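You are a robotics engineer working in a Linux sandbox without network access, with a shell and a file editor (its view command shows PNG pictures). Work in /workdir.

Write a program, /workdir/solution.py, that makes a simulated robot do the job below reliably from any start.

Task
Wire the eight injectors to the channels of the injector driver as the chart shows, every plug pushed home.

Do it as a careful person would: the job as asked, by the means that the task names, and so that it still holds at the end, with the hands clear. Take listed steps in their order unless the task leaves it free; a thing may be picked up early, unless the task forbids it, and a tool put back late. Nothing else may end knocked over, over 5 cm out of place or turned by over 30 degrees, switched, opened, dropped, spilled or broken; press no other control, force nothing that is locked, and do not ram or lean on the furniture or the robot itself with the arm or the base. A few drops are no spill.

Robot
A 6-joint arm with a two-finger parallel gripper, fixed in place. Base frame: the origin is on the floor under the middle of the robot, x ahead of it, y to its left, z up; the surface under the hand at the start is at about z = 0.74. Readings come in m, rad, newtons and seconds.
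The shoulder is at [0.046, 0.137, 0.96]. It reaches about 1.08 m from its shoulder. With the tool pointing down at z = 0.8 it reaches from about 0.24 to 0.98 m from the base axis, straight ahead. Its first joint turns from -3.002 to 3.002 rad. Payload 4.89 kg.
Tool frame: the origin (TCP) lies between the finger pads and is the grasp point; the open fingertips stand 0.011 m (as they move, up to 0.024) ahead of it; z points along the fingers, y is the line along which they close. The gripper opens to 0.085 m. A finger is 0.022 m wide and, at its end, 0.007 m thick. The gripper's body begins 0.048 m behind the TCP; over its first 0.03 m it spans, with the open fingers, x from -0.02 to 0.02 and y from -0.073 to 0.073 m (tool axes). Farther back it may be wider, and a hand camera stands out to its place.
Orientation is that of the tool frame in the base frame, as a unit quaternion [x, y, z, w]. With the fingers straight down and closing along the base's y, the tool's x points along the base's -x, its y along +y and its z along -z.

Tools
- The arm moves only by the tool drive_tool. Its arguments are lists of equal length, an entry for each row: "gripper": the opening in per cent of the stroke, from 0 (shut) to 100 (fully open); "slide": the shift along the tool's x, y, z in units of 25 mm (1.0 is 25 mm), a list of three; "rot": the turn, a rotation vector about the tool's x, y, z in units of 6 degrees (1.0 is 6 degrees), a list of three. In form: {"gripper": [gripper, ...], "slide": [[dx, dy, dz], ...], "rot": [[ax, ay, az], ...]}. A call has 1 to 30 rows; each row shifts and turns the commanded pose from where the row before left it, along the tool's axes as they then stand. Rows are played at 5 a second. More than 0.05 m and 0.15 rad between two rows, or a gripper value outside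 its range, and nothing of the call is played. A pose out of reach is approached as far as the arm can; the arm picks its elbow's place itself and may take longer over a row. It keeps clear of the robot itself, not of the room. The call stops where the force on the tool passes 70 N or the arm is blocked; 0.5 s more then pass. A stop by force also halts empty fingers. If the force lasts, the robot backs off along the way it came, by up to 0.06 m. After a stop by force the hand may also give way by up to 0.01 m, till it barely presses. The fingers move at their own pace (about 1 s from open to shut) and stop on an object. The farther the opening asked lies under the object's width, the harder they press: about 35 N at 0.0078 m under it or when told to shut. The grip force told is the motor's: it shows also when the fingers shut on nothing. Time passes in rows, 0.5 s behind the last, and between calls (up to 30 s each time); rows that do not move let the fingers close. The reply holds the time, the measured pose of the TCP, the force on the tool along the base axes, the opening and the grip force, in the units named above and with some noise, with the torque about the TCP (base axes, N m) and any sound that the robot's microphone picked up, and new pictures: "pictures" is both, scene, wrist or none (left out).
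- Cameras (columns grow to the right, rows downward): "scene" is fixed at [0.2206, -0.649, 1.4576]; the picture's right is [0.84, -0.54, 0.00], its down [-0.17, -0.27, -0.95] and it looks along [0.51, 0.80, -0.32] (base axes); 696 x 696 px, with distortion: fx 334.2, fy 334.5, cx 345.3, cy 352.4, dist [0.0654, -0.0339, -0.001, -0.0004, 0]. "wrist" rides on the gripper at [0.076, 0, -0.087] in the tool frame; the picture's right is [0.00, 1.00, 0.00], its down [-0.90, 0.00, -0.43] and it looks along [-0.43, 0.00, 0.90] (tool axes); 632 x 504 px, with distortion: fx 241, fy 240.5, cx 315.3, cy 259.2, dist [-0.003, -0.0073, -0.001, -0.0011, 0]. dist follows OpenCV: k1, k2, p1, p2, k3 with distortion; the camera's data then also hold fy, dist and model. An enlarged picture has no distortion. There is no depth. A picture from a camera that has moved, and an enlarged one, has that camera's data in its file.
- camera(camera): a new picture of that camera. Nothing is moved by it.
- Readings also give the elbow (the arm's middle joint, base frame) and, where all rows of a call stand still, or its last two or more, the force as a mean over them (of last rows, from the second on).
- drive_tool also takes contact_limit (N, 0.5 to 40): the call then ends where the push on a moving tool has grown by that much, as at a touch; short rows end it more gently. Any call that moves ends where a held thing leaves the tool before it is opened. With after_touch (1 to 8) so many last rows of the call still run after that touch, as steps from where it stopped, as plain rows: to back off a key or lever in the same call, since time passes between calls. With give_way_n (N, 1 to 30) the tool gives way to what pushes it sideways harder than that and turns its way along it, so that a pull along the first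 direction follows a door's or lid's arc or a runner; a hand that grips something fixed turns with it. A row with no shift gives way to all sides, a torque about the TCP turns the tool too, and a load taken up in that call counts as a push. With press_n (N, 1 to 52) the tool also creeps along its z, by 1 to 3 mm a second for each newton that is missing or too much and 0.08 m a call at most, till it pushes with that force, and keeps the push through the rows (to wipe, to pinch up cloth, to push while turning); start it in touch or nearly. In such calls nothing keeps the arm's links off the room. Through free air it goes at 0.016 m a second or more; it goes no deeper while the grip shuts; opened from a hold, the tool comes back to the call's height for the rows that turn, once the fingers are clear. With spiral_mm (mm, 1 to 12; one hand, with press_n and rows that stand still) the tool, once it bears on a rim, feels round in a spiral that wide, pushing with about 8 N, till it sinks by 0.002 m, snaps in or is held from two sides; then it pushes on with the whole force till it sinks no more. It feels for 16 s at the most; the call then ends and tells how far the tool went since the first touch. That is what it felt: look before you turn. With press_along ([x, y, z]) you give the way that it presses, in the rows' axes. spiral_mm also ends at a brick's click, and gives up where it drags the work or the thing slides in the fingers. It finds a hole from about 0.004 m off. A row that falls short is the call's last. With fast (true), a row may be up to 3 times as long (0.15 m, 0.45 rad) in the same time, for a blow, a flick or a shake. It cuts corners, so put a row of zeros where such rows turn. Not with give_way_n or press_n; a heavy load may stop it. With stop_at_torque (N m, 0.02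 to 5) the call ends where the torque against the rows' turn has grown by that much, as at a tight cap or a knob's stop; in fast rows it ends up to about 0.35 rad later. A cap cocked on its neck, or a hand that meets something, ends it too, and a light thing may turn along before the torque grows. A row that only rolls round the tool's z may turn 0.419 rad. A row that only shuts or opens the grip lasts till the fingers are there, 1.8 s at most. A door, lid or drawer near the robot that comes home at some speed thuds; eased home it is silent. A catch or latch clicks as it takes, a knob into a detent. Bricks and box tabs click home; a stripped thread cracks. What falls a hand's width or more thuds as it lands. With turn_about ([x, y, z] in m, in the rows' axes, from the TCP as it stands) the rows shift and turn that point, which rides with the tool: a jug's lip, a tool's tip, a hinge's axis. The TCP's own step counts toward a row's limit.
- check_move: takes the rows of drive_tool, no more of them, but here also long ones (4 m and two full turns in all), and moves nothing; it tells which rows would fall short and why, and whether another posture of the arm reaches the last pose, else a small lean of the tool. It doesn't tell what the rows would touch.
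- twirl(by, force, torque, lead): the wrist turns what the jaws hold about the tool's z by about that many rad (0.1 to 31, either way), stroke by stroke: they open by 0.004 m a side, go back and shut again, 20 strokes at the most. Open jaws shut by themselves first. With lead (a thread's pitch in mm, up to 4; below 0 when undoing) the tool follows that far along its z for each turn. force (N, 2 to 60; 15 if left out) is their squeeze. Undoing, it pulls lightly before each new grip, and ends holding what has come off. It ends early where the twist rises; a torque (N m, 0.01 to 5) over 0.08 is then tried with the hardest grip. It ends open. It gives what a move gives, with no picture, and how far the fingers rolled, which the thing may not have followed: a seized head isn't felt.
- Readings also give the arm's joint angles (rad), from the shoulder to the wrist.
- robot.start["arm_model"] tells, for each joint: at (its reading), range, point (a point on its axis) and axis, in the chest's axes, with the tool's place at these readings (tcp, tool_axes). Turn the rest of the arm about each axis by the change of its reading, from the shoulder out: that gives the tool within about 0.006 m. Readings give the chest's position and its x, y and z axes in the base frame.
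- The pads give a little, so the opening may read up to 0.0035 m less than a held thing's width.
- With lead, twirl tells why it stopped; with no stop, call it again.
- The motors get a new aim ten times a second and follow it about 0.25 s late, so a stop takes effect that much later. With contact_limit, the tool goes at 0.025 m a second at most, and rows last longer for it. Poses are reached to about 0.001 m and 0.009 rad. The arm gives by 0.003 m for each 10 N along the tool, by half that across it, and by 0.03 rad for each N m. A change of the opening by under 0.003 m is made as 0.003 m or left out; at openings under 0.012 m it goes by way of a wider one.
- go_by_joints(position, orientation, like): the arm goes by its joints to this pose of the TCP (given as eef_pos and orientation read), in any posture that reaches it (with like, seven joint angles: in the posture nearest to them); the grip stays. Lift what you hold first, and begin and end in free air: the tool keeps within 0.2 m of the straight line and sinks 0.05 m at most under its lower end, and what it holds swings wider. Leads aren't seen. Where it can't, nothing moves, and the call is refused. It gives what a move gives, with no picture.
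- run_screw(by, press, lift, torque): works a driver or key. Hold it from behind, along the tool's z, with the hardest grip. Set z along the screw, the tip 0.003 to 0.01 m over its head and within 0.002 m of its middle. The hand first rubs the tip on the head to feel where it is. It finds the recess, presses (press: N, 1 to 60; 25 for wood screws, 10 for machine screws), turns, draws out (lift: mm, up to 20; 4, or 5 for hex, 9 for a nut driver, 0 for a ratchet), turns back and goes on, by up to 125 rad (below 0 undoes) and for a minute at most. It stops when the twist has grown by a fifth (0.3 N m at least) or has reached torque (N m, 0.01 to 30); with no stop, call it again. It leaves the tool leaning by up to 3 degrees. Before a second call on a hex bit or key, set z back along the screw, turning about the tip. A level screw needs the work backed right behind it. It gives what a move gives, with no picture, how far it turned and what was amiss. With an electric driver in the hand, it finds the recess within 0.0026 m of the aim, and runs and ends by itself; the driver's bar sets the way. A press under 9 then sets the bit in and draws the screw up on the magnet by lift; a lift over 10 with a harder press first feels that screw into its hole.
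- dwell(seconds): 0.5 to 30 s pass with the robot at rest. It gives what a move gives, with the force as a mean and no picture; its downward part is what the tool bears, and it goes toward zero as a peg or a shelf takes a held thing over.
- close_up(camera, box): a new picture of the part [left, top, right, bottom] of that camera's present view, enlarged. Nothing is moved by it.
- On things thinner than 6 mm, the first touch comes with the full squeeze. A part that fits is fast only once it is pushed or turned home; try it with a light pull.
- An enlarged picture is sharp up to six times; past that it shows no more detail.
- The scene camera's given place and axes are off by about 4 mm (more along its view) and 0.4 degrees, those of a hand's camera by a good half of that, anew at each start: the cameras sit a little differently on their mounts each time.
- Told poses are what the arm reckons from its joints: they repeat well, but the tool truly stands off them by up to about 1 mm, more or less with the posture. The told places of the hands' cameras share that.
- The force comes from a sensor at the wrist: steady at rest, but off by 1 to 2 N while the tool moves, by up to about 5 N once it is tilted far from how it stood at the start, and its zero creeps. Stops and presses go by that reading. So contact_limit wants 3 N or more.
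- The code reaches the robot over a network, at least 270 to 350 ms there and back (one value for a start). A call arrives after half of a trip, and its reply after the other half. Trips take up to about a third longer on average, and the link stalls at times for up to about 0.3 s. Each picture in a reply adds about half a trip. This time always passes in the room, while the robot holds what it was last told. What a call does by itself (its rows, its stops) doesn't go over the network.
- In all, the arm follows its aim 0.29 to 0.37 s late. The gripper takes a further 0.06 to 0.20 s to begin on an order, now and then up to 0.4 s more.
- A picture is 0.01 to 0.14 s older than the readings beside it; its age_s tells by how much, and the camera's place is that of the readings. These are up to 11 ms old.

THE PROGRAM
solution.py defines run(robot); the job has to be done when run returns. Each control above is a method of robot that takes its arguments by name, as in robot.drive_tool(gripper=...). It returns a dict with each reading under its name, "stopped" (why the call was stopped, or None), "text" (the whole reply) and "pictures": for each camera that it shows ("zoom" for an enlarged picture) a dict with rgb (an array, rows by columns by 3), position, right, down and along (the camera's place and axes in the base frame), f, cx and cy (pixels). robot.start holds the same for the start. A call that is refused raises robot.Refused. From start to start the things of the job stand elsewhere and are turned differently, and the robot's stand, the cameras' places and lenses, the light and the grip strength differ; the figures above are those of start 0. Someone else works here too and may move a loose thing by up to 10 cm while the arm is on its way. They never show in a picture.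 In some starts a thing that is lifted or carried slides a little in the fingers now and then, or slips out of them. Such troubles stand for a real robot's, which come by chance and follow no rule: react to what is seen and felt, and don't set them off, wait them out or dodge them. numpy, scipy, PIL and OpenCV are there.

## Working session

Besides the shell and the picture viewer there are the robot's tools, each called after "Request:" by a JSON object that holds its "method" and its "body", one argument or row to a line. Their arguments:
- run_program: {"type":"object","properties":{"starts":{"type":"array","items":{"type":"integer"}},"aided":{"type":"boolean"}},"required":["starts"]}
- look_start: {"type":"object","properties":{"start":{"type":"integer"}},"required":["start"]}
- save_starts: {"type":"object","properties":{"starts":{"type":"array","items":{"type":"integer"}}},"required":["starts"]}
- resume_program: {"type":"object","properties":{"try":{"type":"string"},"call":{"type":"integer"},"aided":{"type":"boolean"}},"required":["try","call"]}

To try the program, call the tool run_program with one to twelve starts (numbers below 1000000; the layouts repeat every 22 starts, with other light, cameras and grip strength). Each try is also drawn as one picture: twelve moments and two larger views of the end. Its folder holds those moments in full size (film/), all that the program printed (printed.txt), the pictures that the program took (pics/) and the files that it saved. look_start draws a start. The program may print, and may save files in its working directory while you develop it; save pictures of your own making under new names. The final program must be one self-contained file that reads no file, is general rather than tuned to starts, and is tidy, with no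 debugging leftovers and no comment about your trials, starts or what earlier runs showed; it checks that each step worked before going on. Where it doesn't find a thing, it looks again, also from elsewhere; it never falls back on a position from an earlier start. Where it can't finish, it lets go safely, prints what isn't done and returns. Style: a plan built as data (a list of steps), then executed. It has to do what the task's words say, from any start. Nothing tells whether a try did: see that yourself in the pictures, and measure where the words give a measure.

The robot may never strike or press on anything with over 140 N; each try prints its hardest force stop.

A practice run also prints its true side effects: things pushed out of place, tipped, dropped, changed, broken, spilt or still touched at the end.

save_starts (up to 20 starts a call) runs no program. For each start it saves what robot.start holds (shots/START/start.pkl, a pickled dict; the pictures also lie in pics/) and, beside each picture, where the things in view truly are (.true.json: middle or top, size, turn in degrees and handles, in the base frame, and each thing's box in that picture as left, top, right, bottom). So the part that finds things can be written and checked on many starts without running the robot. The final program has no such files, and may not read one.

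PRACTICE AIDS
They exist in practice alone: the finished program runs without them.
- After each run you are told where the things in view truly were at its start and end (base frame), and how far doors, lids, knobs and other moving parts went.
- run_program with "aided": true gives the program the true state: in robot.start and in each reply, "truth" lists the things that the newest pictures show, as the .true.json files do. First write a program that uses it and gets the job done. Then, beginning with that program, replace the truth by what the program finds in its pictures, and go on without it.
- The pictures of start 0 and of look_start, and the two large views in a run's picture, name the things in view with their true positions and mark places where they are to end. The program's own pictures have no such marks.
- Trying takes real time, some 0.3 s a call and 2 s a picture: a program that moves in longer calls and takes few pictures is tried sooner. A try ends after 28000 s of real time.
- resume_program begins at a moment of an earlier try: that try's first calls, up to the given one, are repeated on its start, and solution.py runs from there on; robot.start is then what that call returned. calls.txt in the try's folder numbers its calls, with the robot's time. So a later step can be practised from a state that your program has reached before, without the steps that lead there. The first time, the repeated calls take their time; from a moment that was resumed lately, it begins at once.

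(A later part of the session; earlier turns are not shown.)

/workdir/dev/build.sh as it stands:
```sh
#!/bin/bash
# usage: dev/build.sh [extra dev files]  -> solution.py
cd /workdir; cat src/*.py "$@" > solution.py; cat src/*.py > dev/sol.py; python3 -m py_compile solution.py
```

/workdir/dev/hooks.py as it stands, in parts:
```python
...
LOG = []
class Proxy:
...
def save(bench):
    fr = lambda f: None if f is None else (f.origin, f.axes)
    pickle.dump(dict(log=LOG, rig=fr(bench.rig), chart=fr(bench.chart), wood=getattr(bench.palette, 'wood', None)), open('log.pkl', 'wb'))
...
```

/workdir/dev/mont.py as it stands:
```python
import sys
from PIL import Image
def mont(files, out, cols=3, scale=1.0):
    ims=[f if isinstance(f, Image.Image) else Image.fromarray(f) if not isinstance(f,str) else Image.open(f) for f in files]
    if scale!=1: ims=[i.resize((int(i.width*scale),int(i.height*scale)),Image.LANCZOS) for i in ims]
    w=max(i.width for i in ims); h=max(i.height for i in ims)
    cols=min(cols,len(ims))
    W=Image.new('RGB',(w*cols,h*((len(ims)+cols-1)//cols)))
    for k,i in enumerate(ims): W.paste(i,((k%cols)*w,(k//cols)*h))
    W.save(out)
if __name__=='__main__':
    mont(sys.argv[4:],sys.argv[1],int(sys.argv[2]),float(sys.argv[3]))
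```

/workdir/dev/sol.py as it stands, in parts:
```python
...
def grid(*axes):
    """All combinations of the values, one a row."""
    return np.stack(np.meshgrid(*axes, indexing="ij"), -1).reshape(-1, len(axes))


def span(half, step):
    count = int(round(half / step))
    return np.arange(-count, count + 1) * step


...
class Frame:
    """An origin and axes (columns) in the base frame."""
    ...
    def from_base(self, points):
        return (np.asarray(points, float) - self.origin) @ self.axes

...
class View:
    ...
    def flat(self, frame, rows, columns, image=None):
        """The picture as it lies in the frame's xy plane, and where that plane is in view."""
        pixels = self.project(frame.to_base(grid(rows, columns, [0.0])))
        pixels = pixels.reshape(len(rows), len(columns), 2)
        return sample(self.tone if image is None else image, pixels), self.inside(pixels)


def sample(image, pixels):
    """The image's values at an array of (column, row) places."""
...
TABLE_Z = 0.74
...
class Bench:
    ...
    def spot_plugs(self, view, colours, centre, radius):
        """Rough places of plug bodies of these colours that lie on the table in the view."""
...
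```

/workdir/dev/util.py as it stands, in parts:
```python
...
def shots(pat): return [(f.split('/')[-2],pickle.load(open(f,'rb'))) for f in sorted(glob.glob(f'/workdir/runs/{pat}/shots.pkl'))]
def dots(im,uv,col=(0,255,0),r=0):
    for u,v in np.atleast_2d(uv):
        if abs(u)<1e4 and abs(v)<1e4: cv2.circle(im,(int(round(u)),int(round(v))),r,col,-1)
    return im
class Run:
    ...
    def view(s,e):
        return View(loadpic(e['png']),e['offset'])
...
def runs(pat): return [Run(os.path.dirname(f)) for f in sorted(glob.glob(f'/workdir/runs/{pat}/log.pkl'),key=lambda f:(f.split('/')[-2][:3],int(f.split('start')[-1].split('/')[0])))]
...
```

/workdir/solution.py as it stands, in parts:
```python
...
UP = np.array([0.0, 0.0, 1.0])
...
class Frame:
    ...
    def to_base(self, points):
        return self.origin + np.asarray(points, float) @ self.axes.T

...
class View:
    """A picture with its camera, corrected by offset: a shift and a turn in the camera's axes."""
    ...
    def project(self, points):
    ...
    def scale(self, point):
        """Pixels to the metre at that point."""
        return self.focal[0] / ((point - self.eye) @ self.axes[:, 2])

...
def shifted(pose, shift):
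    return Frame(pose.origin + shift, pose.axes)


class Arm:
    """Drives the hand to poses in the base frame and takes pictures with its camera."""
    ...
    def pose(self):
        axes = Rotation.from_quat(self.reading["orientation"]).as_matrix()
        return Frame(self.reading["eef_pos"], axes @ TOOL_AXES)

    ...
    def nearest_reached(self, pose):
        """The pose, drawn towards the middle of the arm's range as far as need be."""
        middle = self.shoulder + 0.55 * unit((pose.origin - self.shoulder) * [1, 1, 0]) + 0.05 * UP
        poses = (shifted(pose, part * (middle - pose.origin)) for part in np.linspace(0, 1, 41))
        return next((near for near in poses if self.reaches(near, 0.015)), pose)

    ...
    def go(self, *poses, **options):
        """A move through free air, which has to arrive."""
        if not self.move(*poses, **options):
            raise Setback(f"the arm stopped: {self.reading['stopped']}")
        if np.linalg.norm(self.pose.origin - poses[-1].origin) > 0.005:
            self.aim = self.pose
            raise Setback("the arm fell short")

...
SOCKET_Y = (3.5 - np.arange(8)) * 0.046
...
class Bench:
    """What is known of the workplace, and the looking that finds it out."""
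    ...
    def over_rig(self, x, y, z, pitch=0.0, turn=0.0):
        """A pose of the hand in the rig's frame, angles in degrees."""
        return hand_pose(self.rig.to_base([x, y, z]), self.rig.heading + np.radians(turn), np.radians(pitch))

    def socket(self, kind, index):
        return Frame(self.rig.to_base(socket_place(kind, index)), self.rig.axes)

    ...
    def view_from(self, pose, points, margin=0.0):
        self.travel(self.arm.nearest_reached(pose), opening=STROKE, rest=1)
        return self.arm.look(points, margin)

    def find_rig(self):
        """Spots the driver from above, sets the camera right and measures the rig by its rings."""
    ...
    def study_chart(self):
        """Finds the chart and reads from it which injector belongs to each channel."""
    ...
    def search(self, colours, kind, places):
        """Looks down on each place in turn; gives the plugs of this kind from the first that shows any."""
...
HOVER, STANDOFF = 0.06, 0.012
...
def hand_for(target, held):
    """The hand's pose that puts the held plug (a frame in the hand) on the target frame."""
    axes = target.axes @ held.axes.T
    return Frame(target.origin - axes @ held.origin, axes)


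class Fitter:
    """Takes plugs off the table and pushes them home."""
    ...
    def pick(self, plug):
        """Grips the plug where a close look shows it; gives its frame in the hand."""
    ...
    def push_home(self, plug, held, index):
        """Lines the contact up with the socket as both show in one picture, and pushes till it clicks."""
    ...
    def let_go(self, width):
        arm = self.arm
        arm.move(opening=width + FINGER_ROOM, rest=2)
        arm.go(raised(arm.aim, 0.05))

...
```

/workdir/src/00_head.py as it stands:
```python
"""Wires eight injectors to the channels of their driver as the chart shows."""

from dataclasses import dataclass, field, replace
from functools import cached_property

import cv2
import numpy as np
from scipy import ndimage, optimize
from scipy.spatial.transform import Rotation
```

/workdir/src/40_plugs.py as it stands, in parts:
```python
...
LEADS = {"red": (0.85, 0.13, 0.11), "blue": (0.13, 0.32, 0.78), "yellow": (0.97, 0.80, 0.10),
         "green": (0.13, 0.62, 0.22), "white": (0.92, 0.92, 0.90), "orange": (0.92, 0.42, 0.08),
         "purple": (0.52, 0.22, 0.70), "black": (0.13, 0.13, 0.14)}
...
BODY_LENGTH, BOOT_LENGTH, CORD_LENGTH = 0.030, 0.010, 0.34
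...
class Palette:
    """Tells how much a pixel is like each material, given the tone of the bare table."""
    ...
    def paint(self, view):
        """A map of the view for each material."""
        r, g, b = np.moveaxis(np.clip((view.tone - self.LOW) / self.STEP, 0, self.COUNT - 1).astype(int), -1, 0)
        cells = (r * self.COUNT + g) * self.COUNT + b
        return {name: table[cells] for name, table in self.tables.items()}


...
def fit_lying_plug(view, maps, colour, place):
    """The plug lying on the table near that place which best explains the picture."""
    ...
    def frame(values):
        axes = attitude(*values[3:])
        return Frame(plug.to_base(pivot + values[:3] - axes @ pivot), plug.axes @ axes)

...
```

View /workdir/pics/a.png

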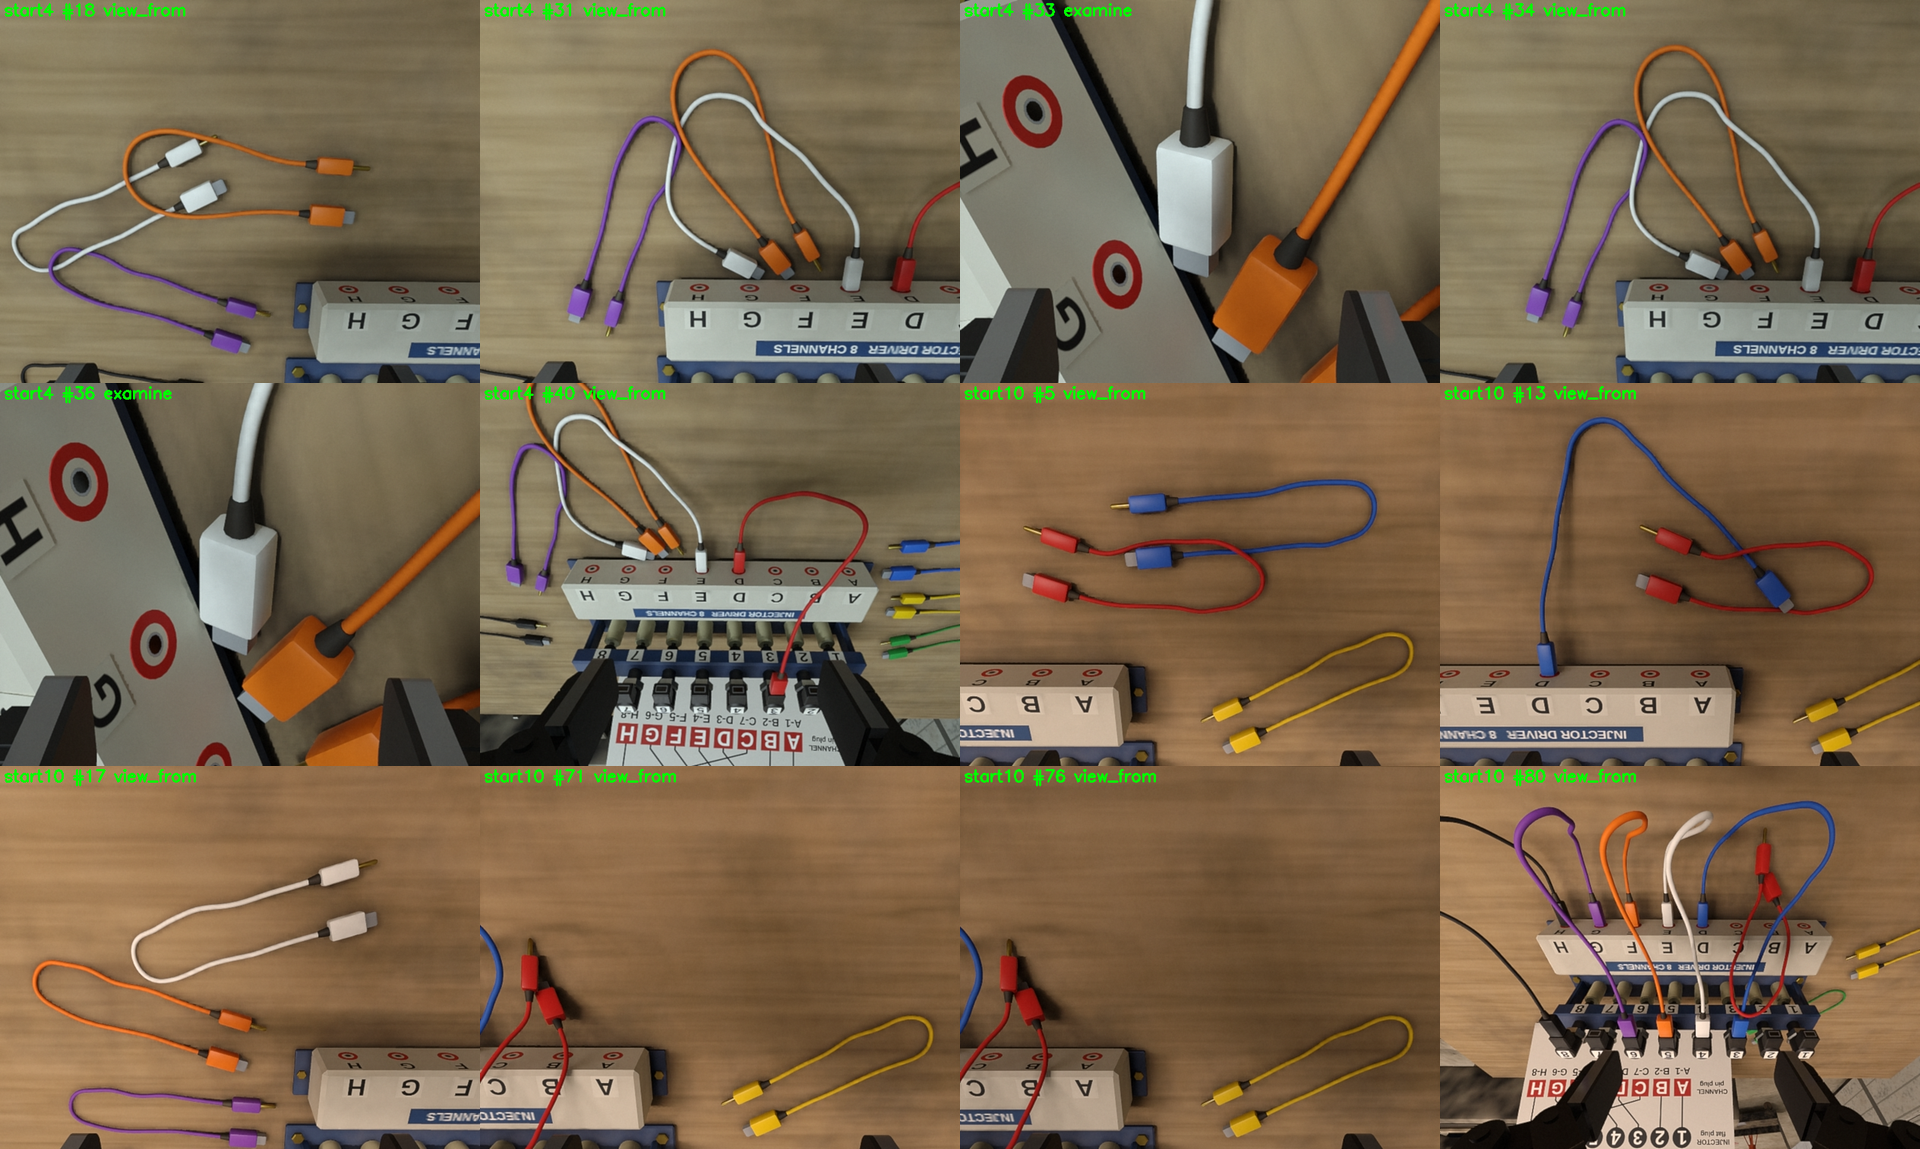

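```bash
cd /workdir && cat >> dev/hooks.py <<'EOF'
def scene(arm, point, half=0.25, tag=''):
    cam = View(arm.robot.start['pictures']['scene']); u, v = cam.project(point); r = max(58, half*cam.scale(point))
    u, v = np.clip([u, v], r, 695 - r)
    arm.robot.close_up(camera='scene', box=[int(u-r), int(v-r), int(u+r), int(v+r)])
    LOG.append(dict(n=arm.robot.n, who=['scene' + tag, '', ''], pose=(arm.pose.origin, arm.pose.axes), width=arm.width, offset=np.zeros(6), points=None))
EOF
cat > dev/exp_lift.py <<'EOF'
def run(robot):
    arm = Arm(Proxy(robot)); b = Bench(arm); f = Fitter(b)
    try:
        b.find_rig(); b.study_chart()
        o = b.rig.origin
        col, s, ch = ('blue', 1, 3) if o[1] < 0 else ('red', 1, 3) if np.hypot(o[0]-.6403, o[1]-.3702) < 0.01 else ('purple', -1, 4)
        plug = b.search([col], 'pin', b.rig.to_base([[-0.08, s*0.26, 0], [0.1, s*0.3, 0]]))[0]
        plug, held = f.pick(plug)
        g = arm.aim
        for h in (0.08, 0.16, 0.24, 0.32, 0.40):
            arm.go(arm.nearest_reached(shifted(g, h*UP)), pace=0.03, rest=1); scene(arm, plug.middle + 0.17*UP, 0.26, f' {h}')
        for z in (0.42, 0.3, 0.22, 0.14, 0.06):
            arm.go(arm.nearest_reached(b.over_rig(-0.09, SOCKET_Y[ch] + s*0.08, z, 6)), pace=0.03, rest=2); scene(arm, b.rig.to_base([-0.12, s*0.1, 0.17]), 0.26, f' dn{z}')
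        before = shifted(b.socket('pin', ch), -(plug.shape.contact[0] + STANDOFF) * b.rig.ahead)
        arm.go(hand_for(before, held), pace=0.03, rest=1)
        f.push_home(plug, held, ch); f.let_go(0.013)
        b.view_from(b.over_rig(-0.05, s*0.15, 0.36), b.rig.to_base([-0.03, s*0.17, 0]), 0.25)
    except Exception: traceback.print_exc(limit=-2)
    save(b)
EOF
dev/build.sh dev/hooks.py dev/exp_lift.py; python3 -c "import ast;ast.parse(open('/workdir/solution.py').read())"
```

```text
(no output)
```

Request:
{"method": "run_program", "body": {
  "starts": [0,10,13]
}}

```text
start 0: the program ran to its end; ended at 74 s after 49 calls; force stops 0; side effects: none; picture: runs/015_start0/film.png
truly, at the start (base frame, m): red injector lead middle [0.367, 0.504, 0.743]; red pin plug middle [0.399, 0.395, 0.746], turned -153.0 degrees; red flat plug middle [0.435, 0.417, 0.746], turned -153.0 degrees; blue injector lead middle [0.358, 0.68, 0.743]; blue pin plug middle [0.396, 0.573, 0.746], turned -150.0 degrees; blue flat plug middle [0.431, 0.597, 0.747], turned -150.0 degrees; yellow injector lead middle [0.413, 0.672, 0.744]; yellow pin plug middle [0.494, 0.592, 0.746], turned -124.0 degrees; yellow flat plug middle [0.515, 0.629, 0.746], turned -124.0 degrees; green injector lead middle [0.469, 0.769, 0.743]; green pin plug middle [0.533, 0.675, 0.746], turned -135.0 degrees; green flat plug middle [0.561, 0.707, 0.746], turned -135.0 degrees; white injector lead middle [0.775, -0.03, 0.743]; white pin plug middle [0.718, 0.069, 0.746], turned 19.0 degrees; white flat plug middle [0.759, 0.08, 0.746], turned 19.0 degrees; orange injector lead middle [0.809, 0.075, 0.743]
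truly, at the end (base frame, m): red injector lead middle [0.507, 0.305, 0.747]; red pin plug middle [0.615, 0.379, 0.77], turned -45.0 degrees; red flat plug middle [0.505, 0.415, 0.746], turned -27.0 degrees; blue injector lead middle [0.358, 0.68, 0.743]; blue pin plug middle [0.396, 0.573, 0.746], turned -150.0 degrees; blue flat plug middle [0.431, 0.597, 0.747], turned -150.0 degrees; yellow injector lead middle [0.413, 0.672, 0.744]; yellow pin plug middle [0.494, 0.592, 0.746], turned -124.0 degrees; yellow flat plug middle [0.515, 0.629, 0.746], turned -124.0 degrees; green injector lead middle [0.469, 0.769, 0.743]; green pin plug middle [0.533, 0.675, 0.746], turned -135.0 degrees; green flat plug middle [0.561, 0.707, 0.746], turned -135.0 degrees; white injector lead middle [0.775, -0.03, 0.743]; white pin plug middle [0.718, 0.069, 0.746], turned 19.0 degrees; white flat plug middle [0.759, 0.08, 0.746], turned 19.0 degrees; orange injector lead middle [0.809, 0.075, 0.743]
   socket [1.  0.4 0.1] 0.91 w 0.0127
   adv -19.0 [-19.1  -0.1   0.1] [-0.2  0.   0.1] 0.0127 [] None
   adv -11.0 [-12.9   0.1   0. ] [-3.2  1.7  0.1] 0.0127 [] None
   adv 7.0 [-0.6 -0.  -0.5] [-24.7   0.4   4.7] 0.0127 ['heard: snap'] None
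   adv 0.4 [-0.6 -0.1 -0.7] [-5.3  1.2  0.9] 0.0127 ['heard: snap'] None

start 10: the program ran to its end; ended at 75 s after 49 calls; force stops 0; side effects: none; picture: runs/015_start10/film.png
truly, at the start (base frame, m): red injector lead middle [0.555, -0.06, 0.744]; red pin plug middle [0.46, -0.109, 0.746], turned 116.0 degrees; red flat plug middle [0.481, -0.145, 0.746], turned 116.0 degrees; blue injector lead middle [0.582, 0.035, 0.743]; blue pin plug middle [0.494, -0.036, 0.746], turned 140.0 degrees; blue flat plug middle [0.528, -0.061, 0.746], turned 140.0 degrees; yellow injector lead middle [0.733, -0.02, 0.743]; yellow pin plug middle [0.68, -0.121, 0.746], turned 163.0 degrees; yellow flat plug middle [0.721, -0.13, 0.746], turned 163.0 degrees; green injector lead middle [0.746, -0.253, 0.743]; green pin plug middle [0.712, -0.361, 0.746], turned 173.0 degrees; green flat plug middle [0.754, -0.363, 0.746], turned 173.0 degrees; white injector lead middle [0.173, -0.413, 0.743]; white pin plug middle [0.209, -0.306, 0.746], turned -29.0 degrees; white flat plug middle [0.244, -0.329, 0.746], turned -29.0 degrees; orange injector lead middle [0.15, -0.524, 0.743]
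truly, at the end (base frame, m): red injector lead middle [0.559, -0.064, 0.743]; red pin plug middle [0.464, -0.112, 0.746], turned 115.0 degrees; red flat plug middle [0.481, -0.145, 0.746], turned 116.0 degrees; blue injector lead middle [0.38, -0.159, 0.747]; blue pin plug middle [0.45, -0.262, 0.77], turned -135.0 degrees; blue flat plug middle [0.472, -0.197, 0.746], turned -141.0 degrees; yellow injector lead middle [0.733, -0.02, 0.743]; yellow pin plug middle [0.68, -0.121, 0.746], turned 163.0 degrees; yellow flat plug middle [0.721, -0.13, 0.746], turned 163.0 degrees; green injector lead middle [0.746, -0.253, 0.743]; green pin plug middle [0.712, -0.361, 0.746], turned 173.0 degrees; green flat plug middle [0.754, -0.363, 0.746], turned 173.0 degrees; white injector lead middle [0.173, -0.413, 0.743]; white pin plug middle [0.209, -0.306, 0.746], turned -29.0 degrees; white flat plug middle [0.244, -0.329, 0.746], turned -29.0 degrees; orange injector lead middle [0.15, -0.524, 0.743]
   socket [ 0.2  0.1 -0.1] 0.91 w 0.0129
   adv -19.0 [-19.3  -0.1  -0.1] [ 0.5 -0.5  0.2] 0.0129 [] None
   adv -11.0 [-12.1  -0.2  -0.1] [-2.7  0.5  1.2] 0.0129 [] None
   adv 7.0 [-1.5  0.1 -0.5] [-22.4   0.1   6.2] 0.0129 ['heard: snap'] None
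   adv -0.5 [-1.5  0.1 -0.6] [-3.6  0.8  0.1] 0.0129 ['heard: snap'] None

start 13: the program ran to its end; ended at 73 s after 48 calls; force stops 0; side effects: none; picture: runs/015_start13/film.png
truly, at the start (base frame, m): red injector lead middle [0.329, 0.396, 0.743]; red pin plug middle [0.429, 0.342, 0.746], turned -108.0 degrees; red flat plug middle [0.439, 0.383, 0.746], turned -108.0 degrees; blue injector lead middle [0.387, 0.486, 0.743]; blue pin plug middle [0.485, 0.428, 0.746], turned -110.0 degrees; blue flat plug middle [0.496, 0.469, 0.746], turned -110.0 degrees; yellow injector lead middle [0.477, 0.582, 0.743]; yellow pin plug middle [0.545, 0.491, 0.746], turned -133.0 degrees; yellow flat plug middle [0.571, 0.524, 0.746], turned -133.0 degrees; green injector lead middle [0.548, 0.677, 0.743]; green pin plug middle [0.629, 0.596, 0.746], turned -124.0 degrees; green flat plug middle [0.65, 0.633, 0.746], turned -124.0 degrees; white injector lead middle [0.93, -0.084, 0.743]; white pin plug middle [0.834, -0.023, 0.746], turned 47.0 degrees; white flat plug middle [0.865, 0.005, 0.746], turned 47.0 degrees; orange injector lead middle [0.815, 0.049, 0.743]
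truly, at the end (base frame, m): red injector lead middle [0.329, 0.396, 0.743]; red pin plug middle [0.429, 0.342, 0.746], turned -108.0 degrees; red flat plug middle [0.439, 0.383, 0.746], turned -108.0 degrees; blue injector lead middle [0.387, 0.486, 0.743]; blue pin plug middle [0.485, 0.428, 0.746], turned -110.0 degrees; blue flat plug middle [0.496, 0.469, 0.746], turned -110.0 degrees; yellow injector lead middle [0.477, 0.582, 0.743]; yellow pin plug middle [0.545, 0.491, 0.746], turned -133.0 degrees; yellow flat plug middle [0.571, 0.524, 0.746], turned -133.0 degrees; green injector lead middle [0.548, 0.677, 0.743]; green pin plug middle [0.629, 0.596, 0.746], turned -124.0 degrees; green flat plug middle [0.65, 0.633, 0.746], turned -124.0 degrees; white injector lead middle [0.93, -0.084, 0.743]; white pin plug middle [0.834, -0.023, 0.746], turned 47.0 degrees; white flat plug middle [0.865, 0.005, 0.746], turned 47.0 degrees; orange injector lead middle [0.815, 0.049, 0.743]
   socket [-0.2  0.2 -0.1] 0.96 w 0.0129
   adv -19.0 [-19.1   0.1  -0.2] [0.2 0.2 0.2] 0.0129 [] None
   adv -11.0 [-12.1  -0.2   0.4] [-4.7 -0.1  0.3] 0.0129 [] None
   adv 7.0 [-0.9 -0.3  0.5] [-23.8   2.    6.5] 0.0129 ['heard: snap'] None
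   adv 0.1 [-0.9 -0.3  0.4] [-4.4 -0.6  0.4] 0.0129 ['heard: snap'] None
```

```bash
cd /workdir && cat > dev/v3.py <<'EOF'
from util import *
ims=[]
for r in runs('015*'):
    l=[e for e in r.log if e['who'][0].startswith('scene')]
    for e in [l[k] for k in (0,1,2,3,4,6,7,8)]+[r.log[-1]]:
        im=r.view(e).rgb.copy(); im=cv2.resize(im,(420,420),interpolation=cv2.INTER_AREA); cv2.putText(im,r.name[4:]+' '+e['who'][0],(5,20),0,.7,(0,255,0),2); ims.append(im)
mont(ims[:9]+[ims[0]*0]+ims[9:18]+[ims[0]*0],'pics/a.png',5,0.95)
mont(ims[18:],'pics/b.png',5,0.95)
EOF
python3 dev/v3.py
```

```text
(no output)
```

View /workdir/pics/a.png

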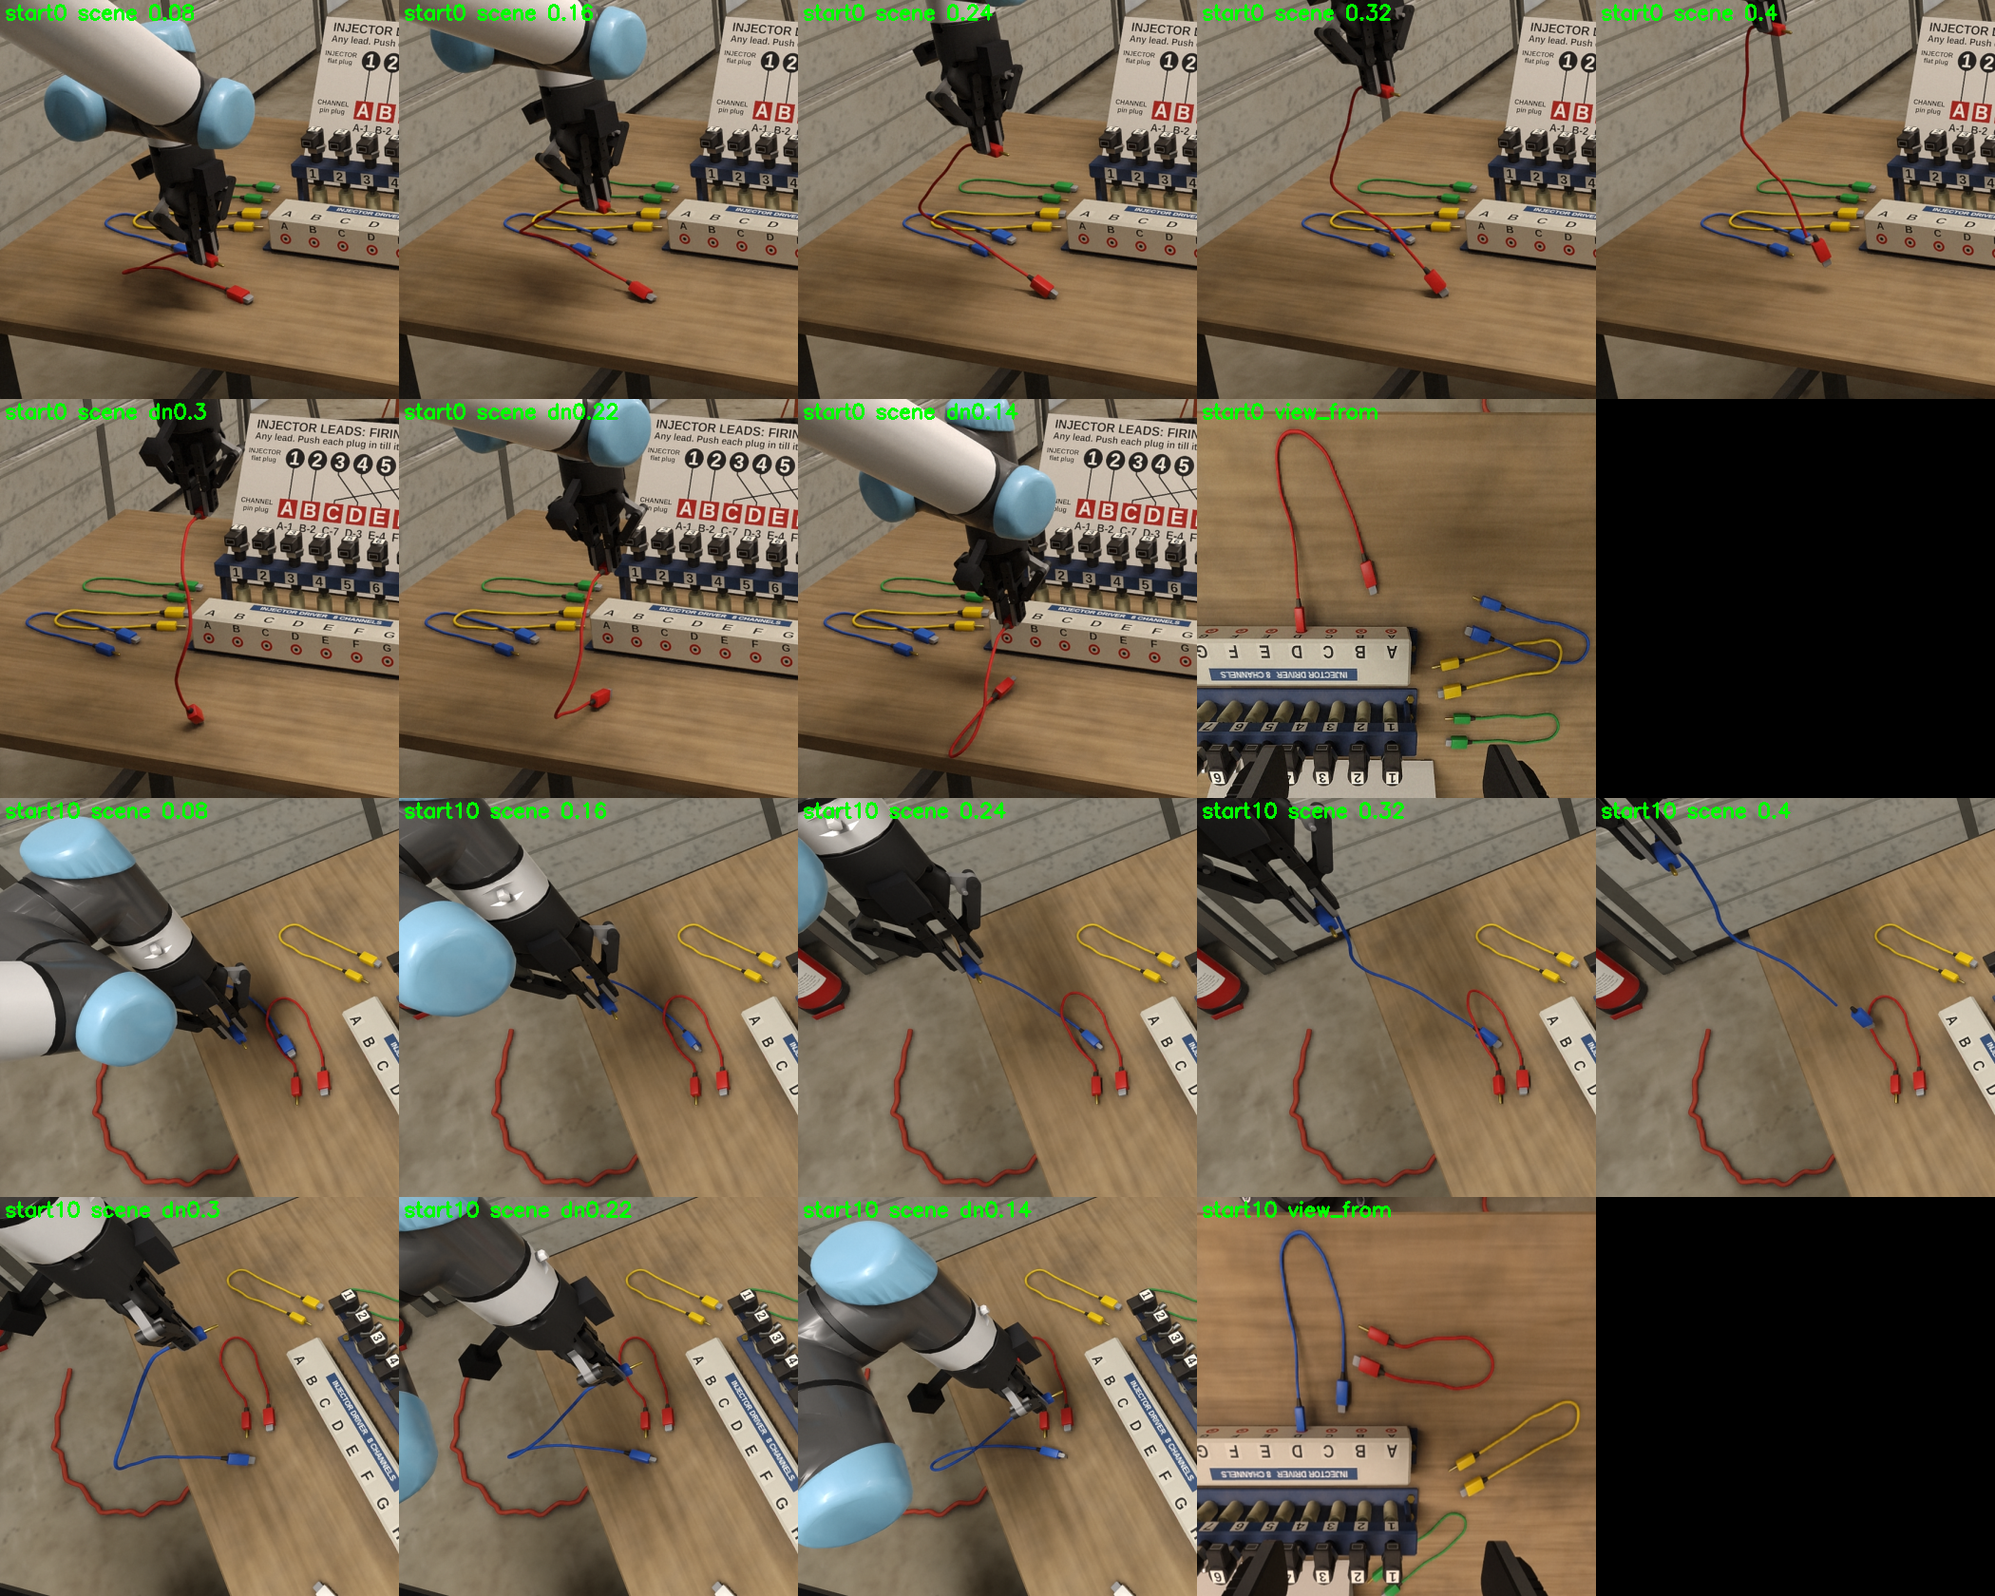

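View /workdir/pics/b.png

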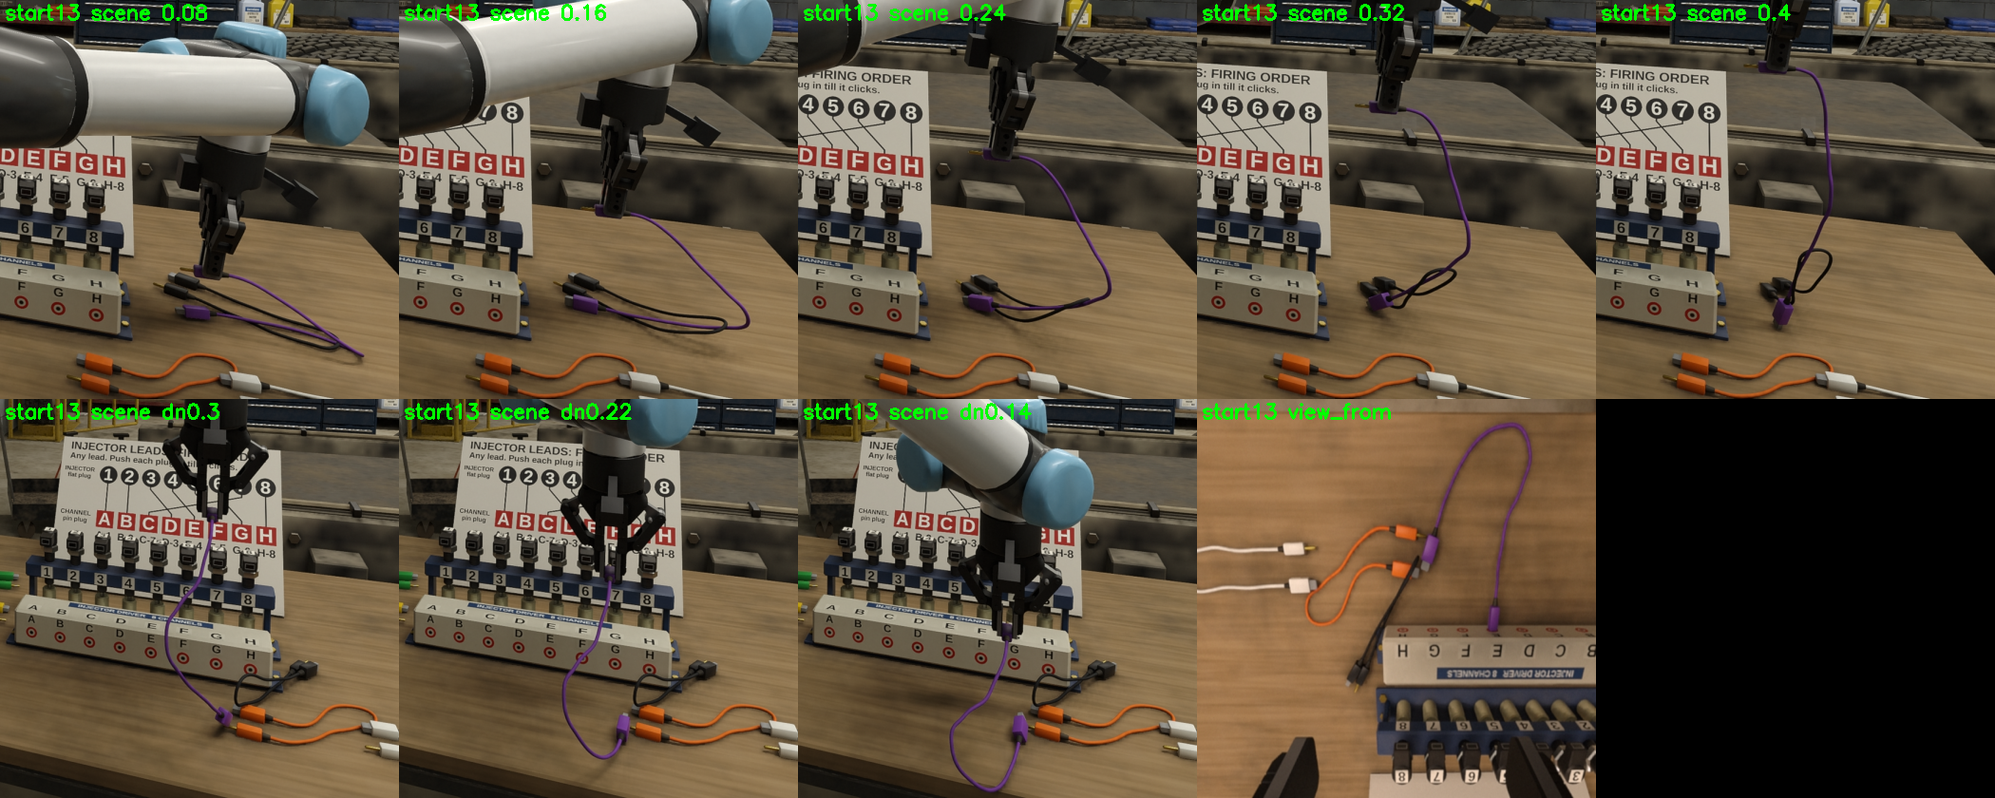

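```bash
cd /workdir
cat >> src/40_plugs.py <<'EOF'
def trace_cord(view, maps, pin, flat):
    """The lead's course from the pin's tip to the flat plug's, at the height at which it shows."""
    step = 0.0012
    axis = span(0.26, step)
    ends = np.array([plug.frame.to_base([-BODY_LENGTH - BOOT_LENGTH - 0.003, 0, 0]) for plug in (pin, flat)])
    plane = Frame([*ends.mean(0)[:2], TABLE_Z + 0.004], np.eye(3))
    others = np.max([maps[colour] for colour in LEADS if colour != pin.colour], 0)
    ease, seen = view.flat(plane, axis, axis, 0.008 + maps[pin.colour] + 0.04 * others)
    cost = 1 / np.where(seen, ease, 0.02).ravel()
    cells = np.arange(cost.size).reshape(ease.shape)
    links = [(cells[:-1], cells[1:], 1), (cells[:, :-1], cells[:, 1:], 1),
             (cells[:-1, :-1], cells[1:, 1:], np.sqrt(2)), (cells[:-1, 1:], cells[1:, :-1], np.sqrt(2))]
    a, b, length = (np.concatenate([np.broadcast_to(link[k], link[0].shape).ravel() for link in links]) for k in range(3))
    first, last = cells[tuple(np.clip(np.rint((plane.from_base(ends)[:, :2] - axis[0]) / step), 0, len(axis) - 1).astype(int).T)]
    _, before = sparse.csgraph.dijkstra(sparse.coo_matrix(((cost[a] + cost[b]) * length, (a, b)), (cost.size,) * 2),
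                                        directed=False, indices=last, return_predecessors=True)
    course = [first]
    while course[-1] != last:
        course.append(before[course[-1]])
    return plane.to_base(np.column_stack([*axis[np.array(np.unravel_index(course, ease.shape))], np.zeros(len(course))]))


EOF
sed -i 's/^from scipy import ndimage, optimize/from scipy import ndimage, optimize, sparse/' src/00_head.py
cat > dev/t_trace.py <<'EOF'
from util import *
ims=[]
for name,sh in shots('009*'):
    if 'left' not in sh: continue
    rig=Frame(*sh['rig']); b=Bench(None); b.rig=rig
    v=View(sh['rings']); bare=rig.to_base(grid(np.linspace(-0.08,-0.015,10),span(0.13,0.01),[0])); b.palette=Palette(np.median(sample(v.tone,v.project(bare)),0))
    for side,s in (('left',1),('right',-1)):
        v=View(sh[side]); maps=b.palette.paint(v); im=cv2.resize(v.rgb,None,fx=1.5,fy=1.5)
        P={}
        for c,p in b.spot_plugs(v,list(LEADS),rig.to_base([0.02,s*0.3,0]),0.3):
            g=fit_lying_plug(v,maps,c,p)
            if g.score>0.3 and g.score>getattr(P.get((c,g.shape.kind)),'score',0): P[c,g.shape.kind]=g
        for c in LEADS:
            if (c,'pin') in P and (c,'flat') in P:
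                t=time.time(); path=trace_cord(v,maps,P[c,'pin'],P[c,'flat']); px=v.project(path)
                own=sample(maps[c],px); oth={k:sample(maps[k],px) for k in LEADS if k!=c}; om=np.max(list(oth.values()),0)
                L=np.r_[0,np.cumsum(np.linalg.norm(np.diff(path,axis=0),axis=1))]
                cov=(om>own+0.2); lab,n=ndimage.label(cov)
                print(name,side,c,'len',L[-1].round(3),'own',own.mean().round(2),[(int(L[lab==k+1].mean()*1e3),int((lab==k+1).sum()),max(oth,key=lambda q:oth[q][lab==k+1].mean()),round(float(own[lab==k+1].min()),2)) for k in range(n)],round(time.time()-t,2))
                dots(im,px[cov]*1.5,(0,255,255),1)
            elif (c,'pin') in P or (c,'flat') in P: print(name,side,c,'one plug only')
        ims.append(im)
pickle.dump(ims,open('pics/tmp.pkl','wb'))
EOF
dev/build.sh && python3 dev/t_trace.py
```

```text
009_start10 left red len 0.347 own 0.96 [] 0.1
009_start10 left blue len 0.352 own 0.93 [(303, 8, 'red', 0.0)] 0.08
009_start10 left yellow len 0.361 own 0.98 [] 0.09
009_start10 left green one plug only
009_start10 left black len 0.133 own 0.59 [(48, 21, 'white', 0.01)] 0.08
009_start10 right white len 0.361 own 0.98 [] 0.08
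009_start10 right orange len 0.356 own 0.97 [] 0.09
009_start10 right purple len 0.35 own 0.95 [] 0.09
009_start10 right black one plug only
009_start13 left red len 0.348 own 0.97 [] 0.08
009_start13 left blue len 0.357 own 0.96 [] 0.08
009_start13 left yellow len 0.338 own 0.97 [] 0.08
009_start13 left green len 0.355 own 0.22 [] 0.08
009_start13 left black len 0.147 own 0.66 [(33, 7, 'white', 0.14), (41, 2, 'white', 0.13), (58, 9, 'white', 0.05)] 0.08
009_start13 right white len 0.34 own 0.98 [] 0.09
009_start13 right orange len 0.34 own 0.97 [] 0.09
009_start13 right purple len 0.344 own 0.95 [(213, 4, 'black', 0.0), (343, 1, 'black', 0.28)] 0.09
009_start13 right black len 0.249 own 0.16 [] 0.08
009_start3 left red len 0.347 own 0.96 [] 0.08
009_start3 left blue len 0.347 own 0.93 [(310, 6, 'red', 0.0)] 0.07
009_start3 left yellow len 0.355 own 0.97 [] 0.08
009_start3 left green len 0.365 own 0.33 [(186, 6, 'black', 0.0)] 0.08
009_start3 left black len 0.156 own 0.67 [(76, 19, 'white', 0.03)] 0.08
009_start3 right white len 0.357 own 0.87 [] 0.08
009_start3 right orange len 0.342 own 0.97 [] 0.08
009_start3 right purple len 0.35 own 0.92 [(192, 6, 'black', 0.0)] 0.08
009_start3 right black len 0.092 own 0.37 [] 0.08
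009_start4 left red len 0.089 own 0.43 [(9, 6, 'black', 0.0), (57, 1, 'orange', 0.22), (79, 5, 'black', 0.0)] 0.07
009_start4 left blue len 0.35 own 0.95 [] 0.08
009_start4 left yellow len 0.344 own 0.97 [] 0.08
009_start4 left green len 0.364 own 0.57 [] 0.08
009_start4 left black len 0.791 own 0.49 [(341, 1, 'white', 0.38), (352, 2, 'white', 0.44), (361, 3, 'white', 0.44), (369, 5, 'white', 0.29), (417, 3, 'white', 0.36), (423, 2, 'white', 0.33), (460, 2, 'white', 0.36), (472, 12, 'white', 0.1), (508, 11, 'white', 0.15), (531, 3, 'white', 0.13), (544, 8, 'white', 0.27), (563, 1, 'white', 0.19), (576, 6, 'white', 0.28), (595, 2, 'white', 0.26)] 0.08
009_start4 right white len 0.361 own 0.92 [(30, 3, 'orange', 0.0), (215, 3, 'purple', 0.06), (353, 5, 'orange', 0.0)] 0.08
009_start4 right orange len 0.351 own 0.97 [] 0.08
009_start4 right purple len 0.362 own 0.92 [(140, 6, 'white', 0.01), (362, 1, 'black', 0.13)] 0.08
009_start4 right black one plug only
009_start7 left red len 0.353 own 0.97 [] 0.09
009_start7 left blue len 0.08 own 0.64 [(5, 7, 'black', 0.0), (35, 3, 'black', 0.0), (73, 6, 'black', 0.0)] 0.08
009_start7 left yellow one plug only
009_start7 left green len 0.355 own 0.27 [] 0.09
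009_start7 left black len 0.003 own 0.96 [] 0.09
009_start7 right white len 0.355 own 0.97 [] 0.08
009_start7 right orange len 0.359 own 0.97 [] 0.09
009_start7 right purple len 0.361 own 0.91 [(0, 1, 'black', 0.09)] 0.09
009_start7 right black len 0.503 own 0.24 [(312, 97, 'white', 0.0), (403, 6, 'white', 0.25), (424, 15, 'white', 0.15)] 0.08
```

```bash
cd /workdir && cat > dev/v4.py <<'EOF'
from util import *
ims=[]
for name,sh in shots('009*'):
    if 'left' not in sh or name[-2:] not in('13','t7','t3'): continue
    rig=Frame(*sh['rig']); b=Bench(None); b.rig=rig
    v=View(sh['rings']); bare=rig.to_base(grid(np.linspace(-0.08,-0.015,10),span(0.13,0.01),[0])); wood=np.median(sample(v.tone,v.project(bare)),0); b.palette=Palette(wood)
    for side,s,c in (('left',1,'green'),('right',-1,'black')):
        v=View(sh[side]); maps=b.palette.paint(v)
        u,w=v.project(rig.to_base([0.17,s*0.34,0])).astype(int); sl=np.s_[max(w-70,0):max(w-70,0)+130,max(u-110,0):max(u-110,0)+220]
        ims+= [cv2.resize(v.rgb[sl],(620,366),interpolation=cv2.INTER_CUBIC)]
        ims+= [cv2.resize((np.dstack([maps[c],maps['wood']*0.4,maps['white']])[sl]*255).astype(np.uint8),(620,366))]
        print(name,side,np.exp(wood).round()-12,v.scale(rig.to_base([0.17,s*0.34,0])).round())
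mont([ims[i] for i in (0,4,8,1,5,9,2,6,10,3,7,11)],'pics/a.png',3,0.85)
EOF
python3 dev/v4.py
```

```text
009_start13 left [123.  90.  57.] 737.0
009_start13 right [123.  90.  57.] 739.0
009_start3 left [146. 121.  90.] 738.0
009_start3 right [146. 121.  90.] 737.0
009_start7 left [132. 109.  79.] 735.0
009_start7 right [132. 109.  79.] 736.0
```

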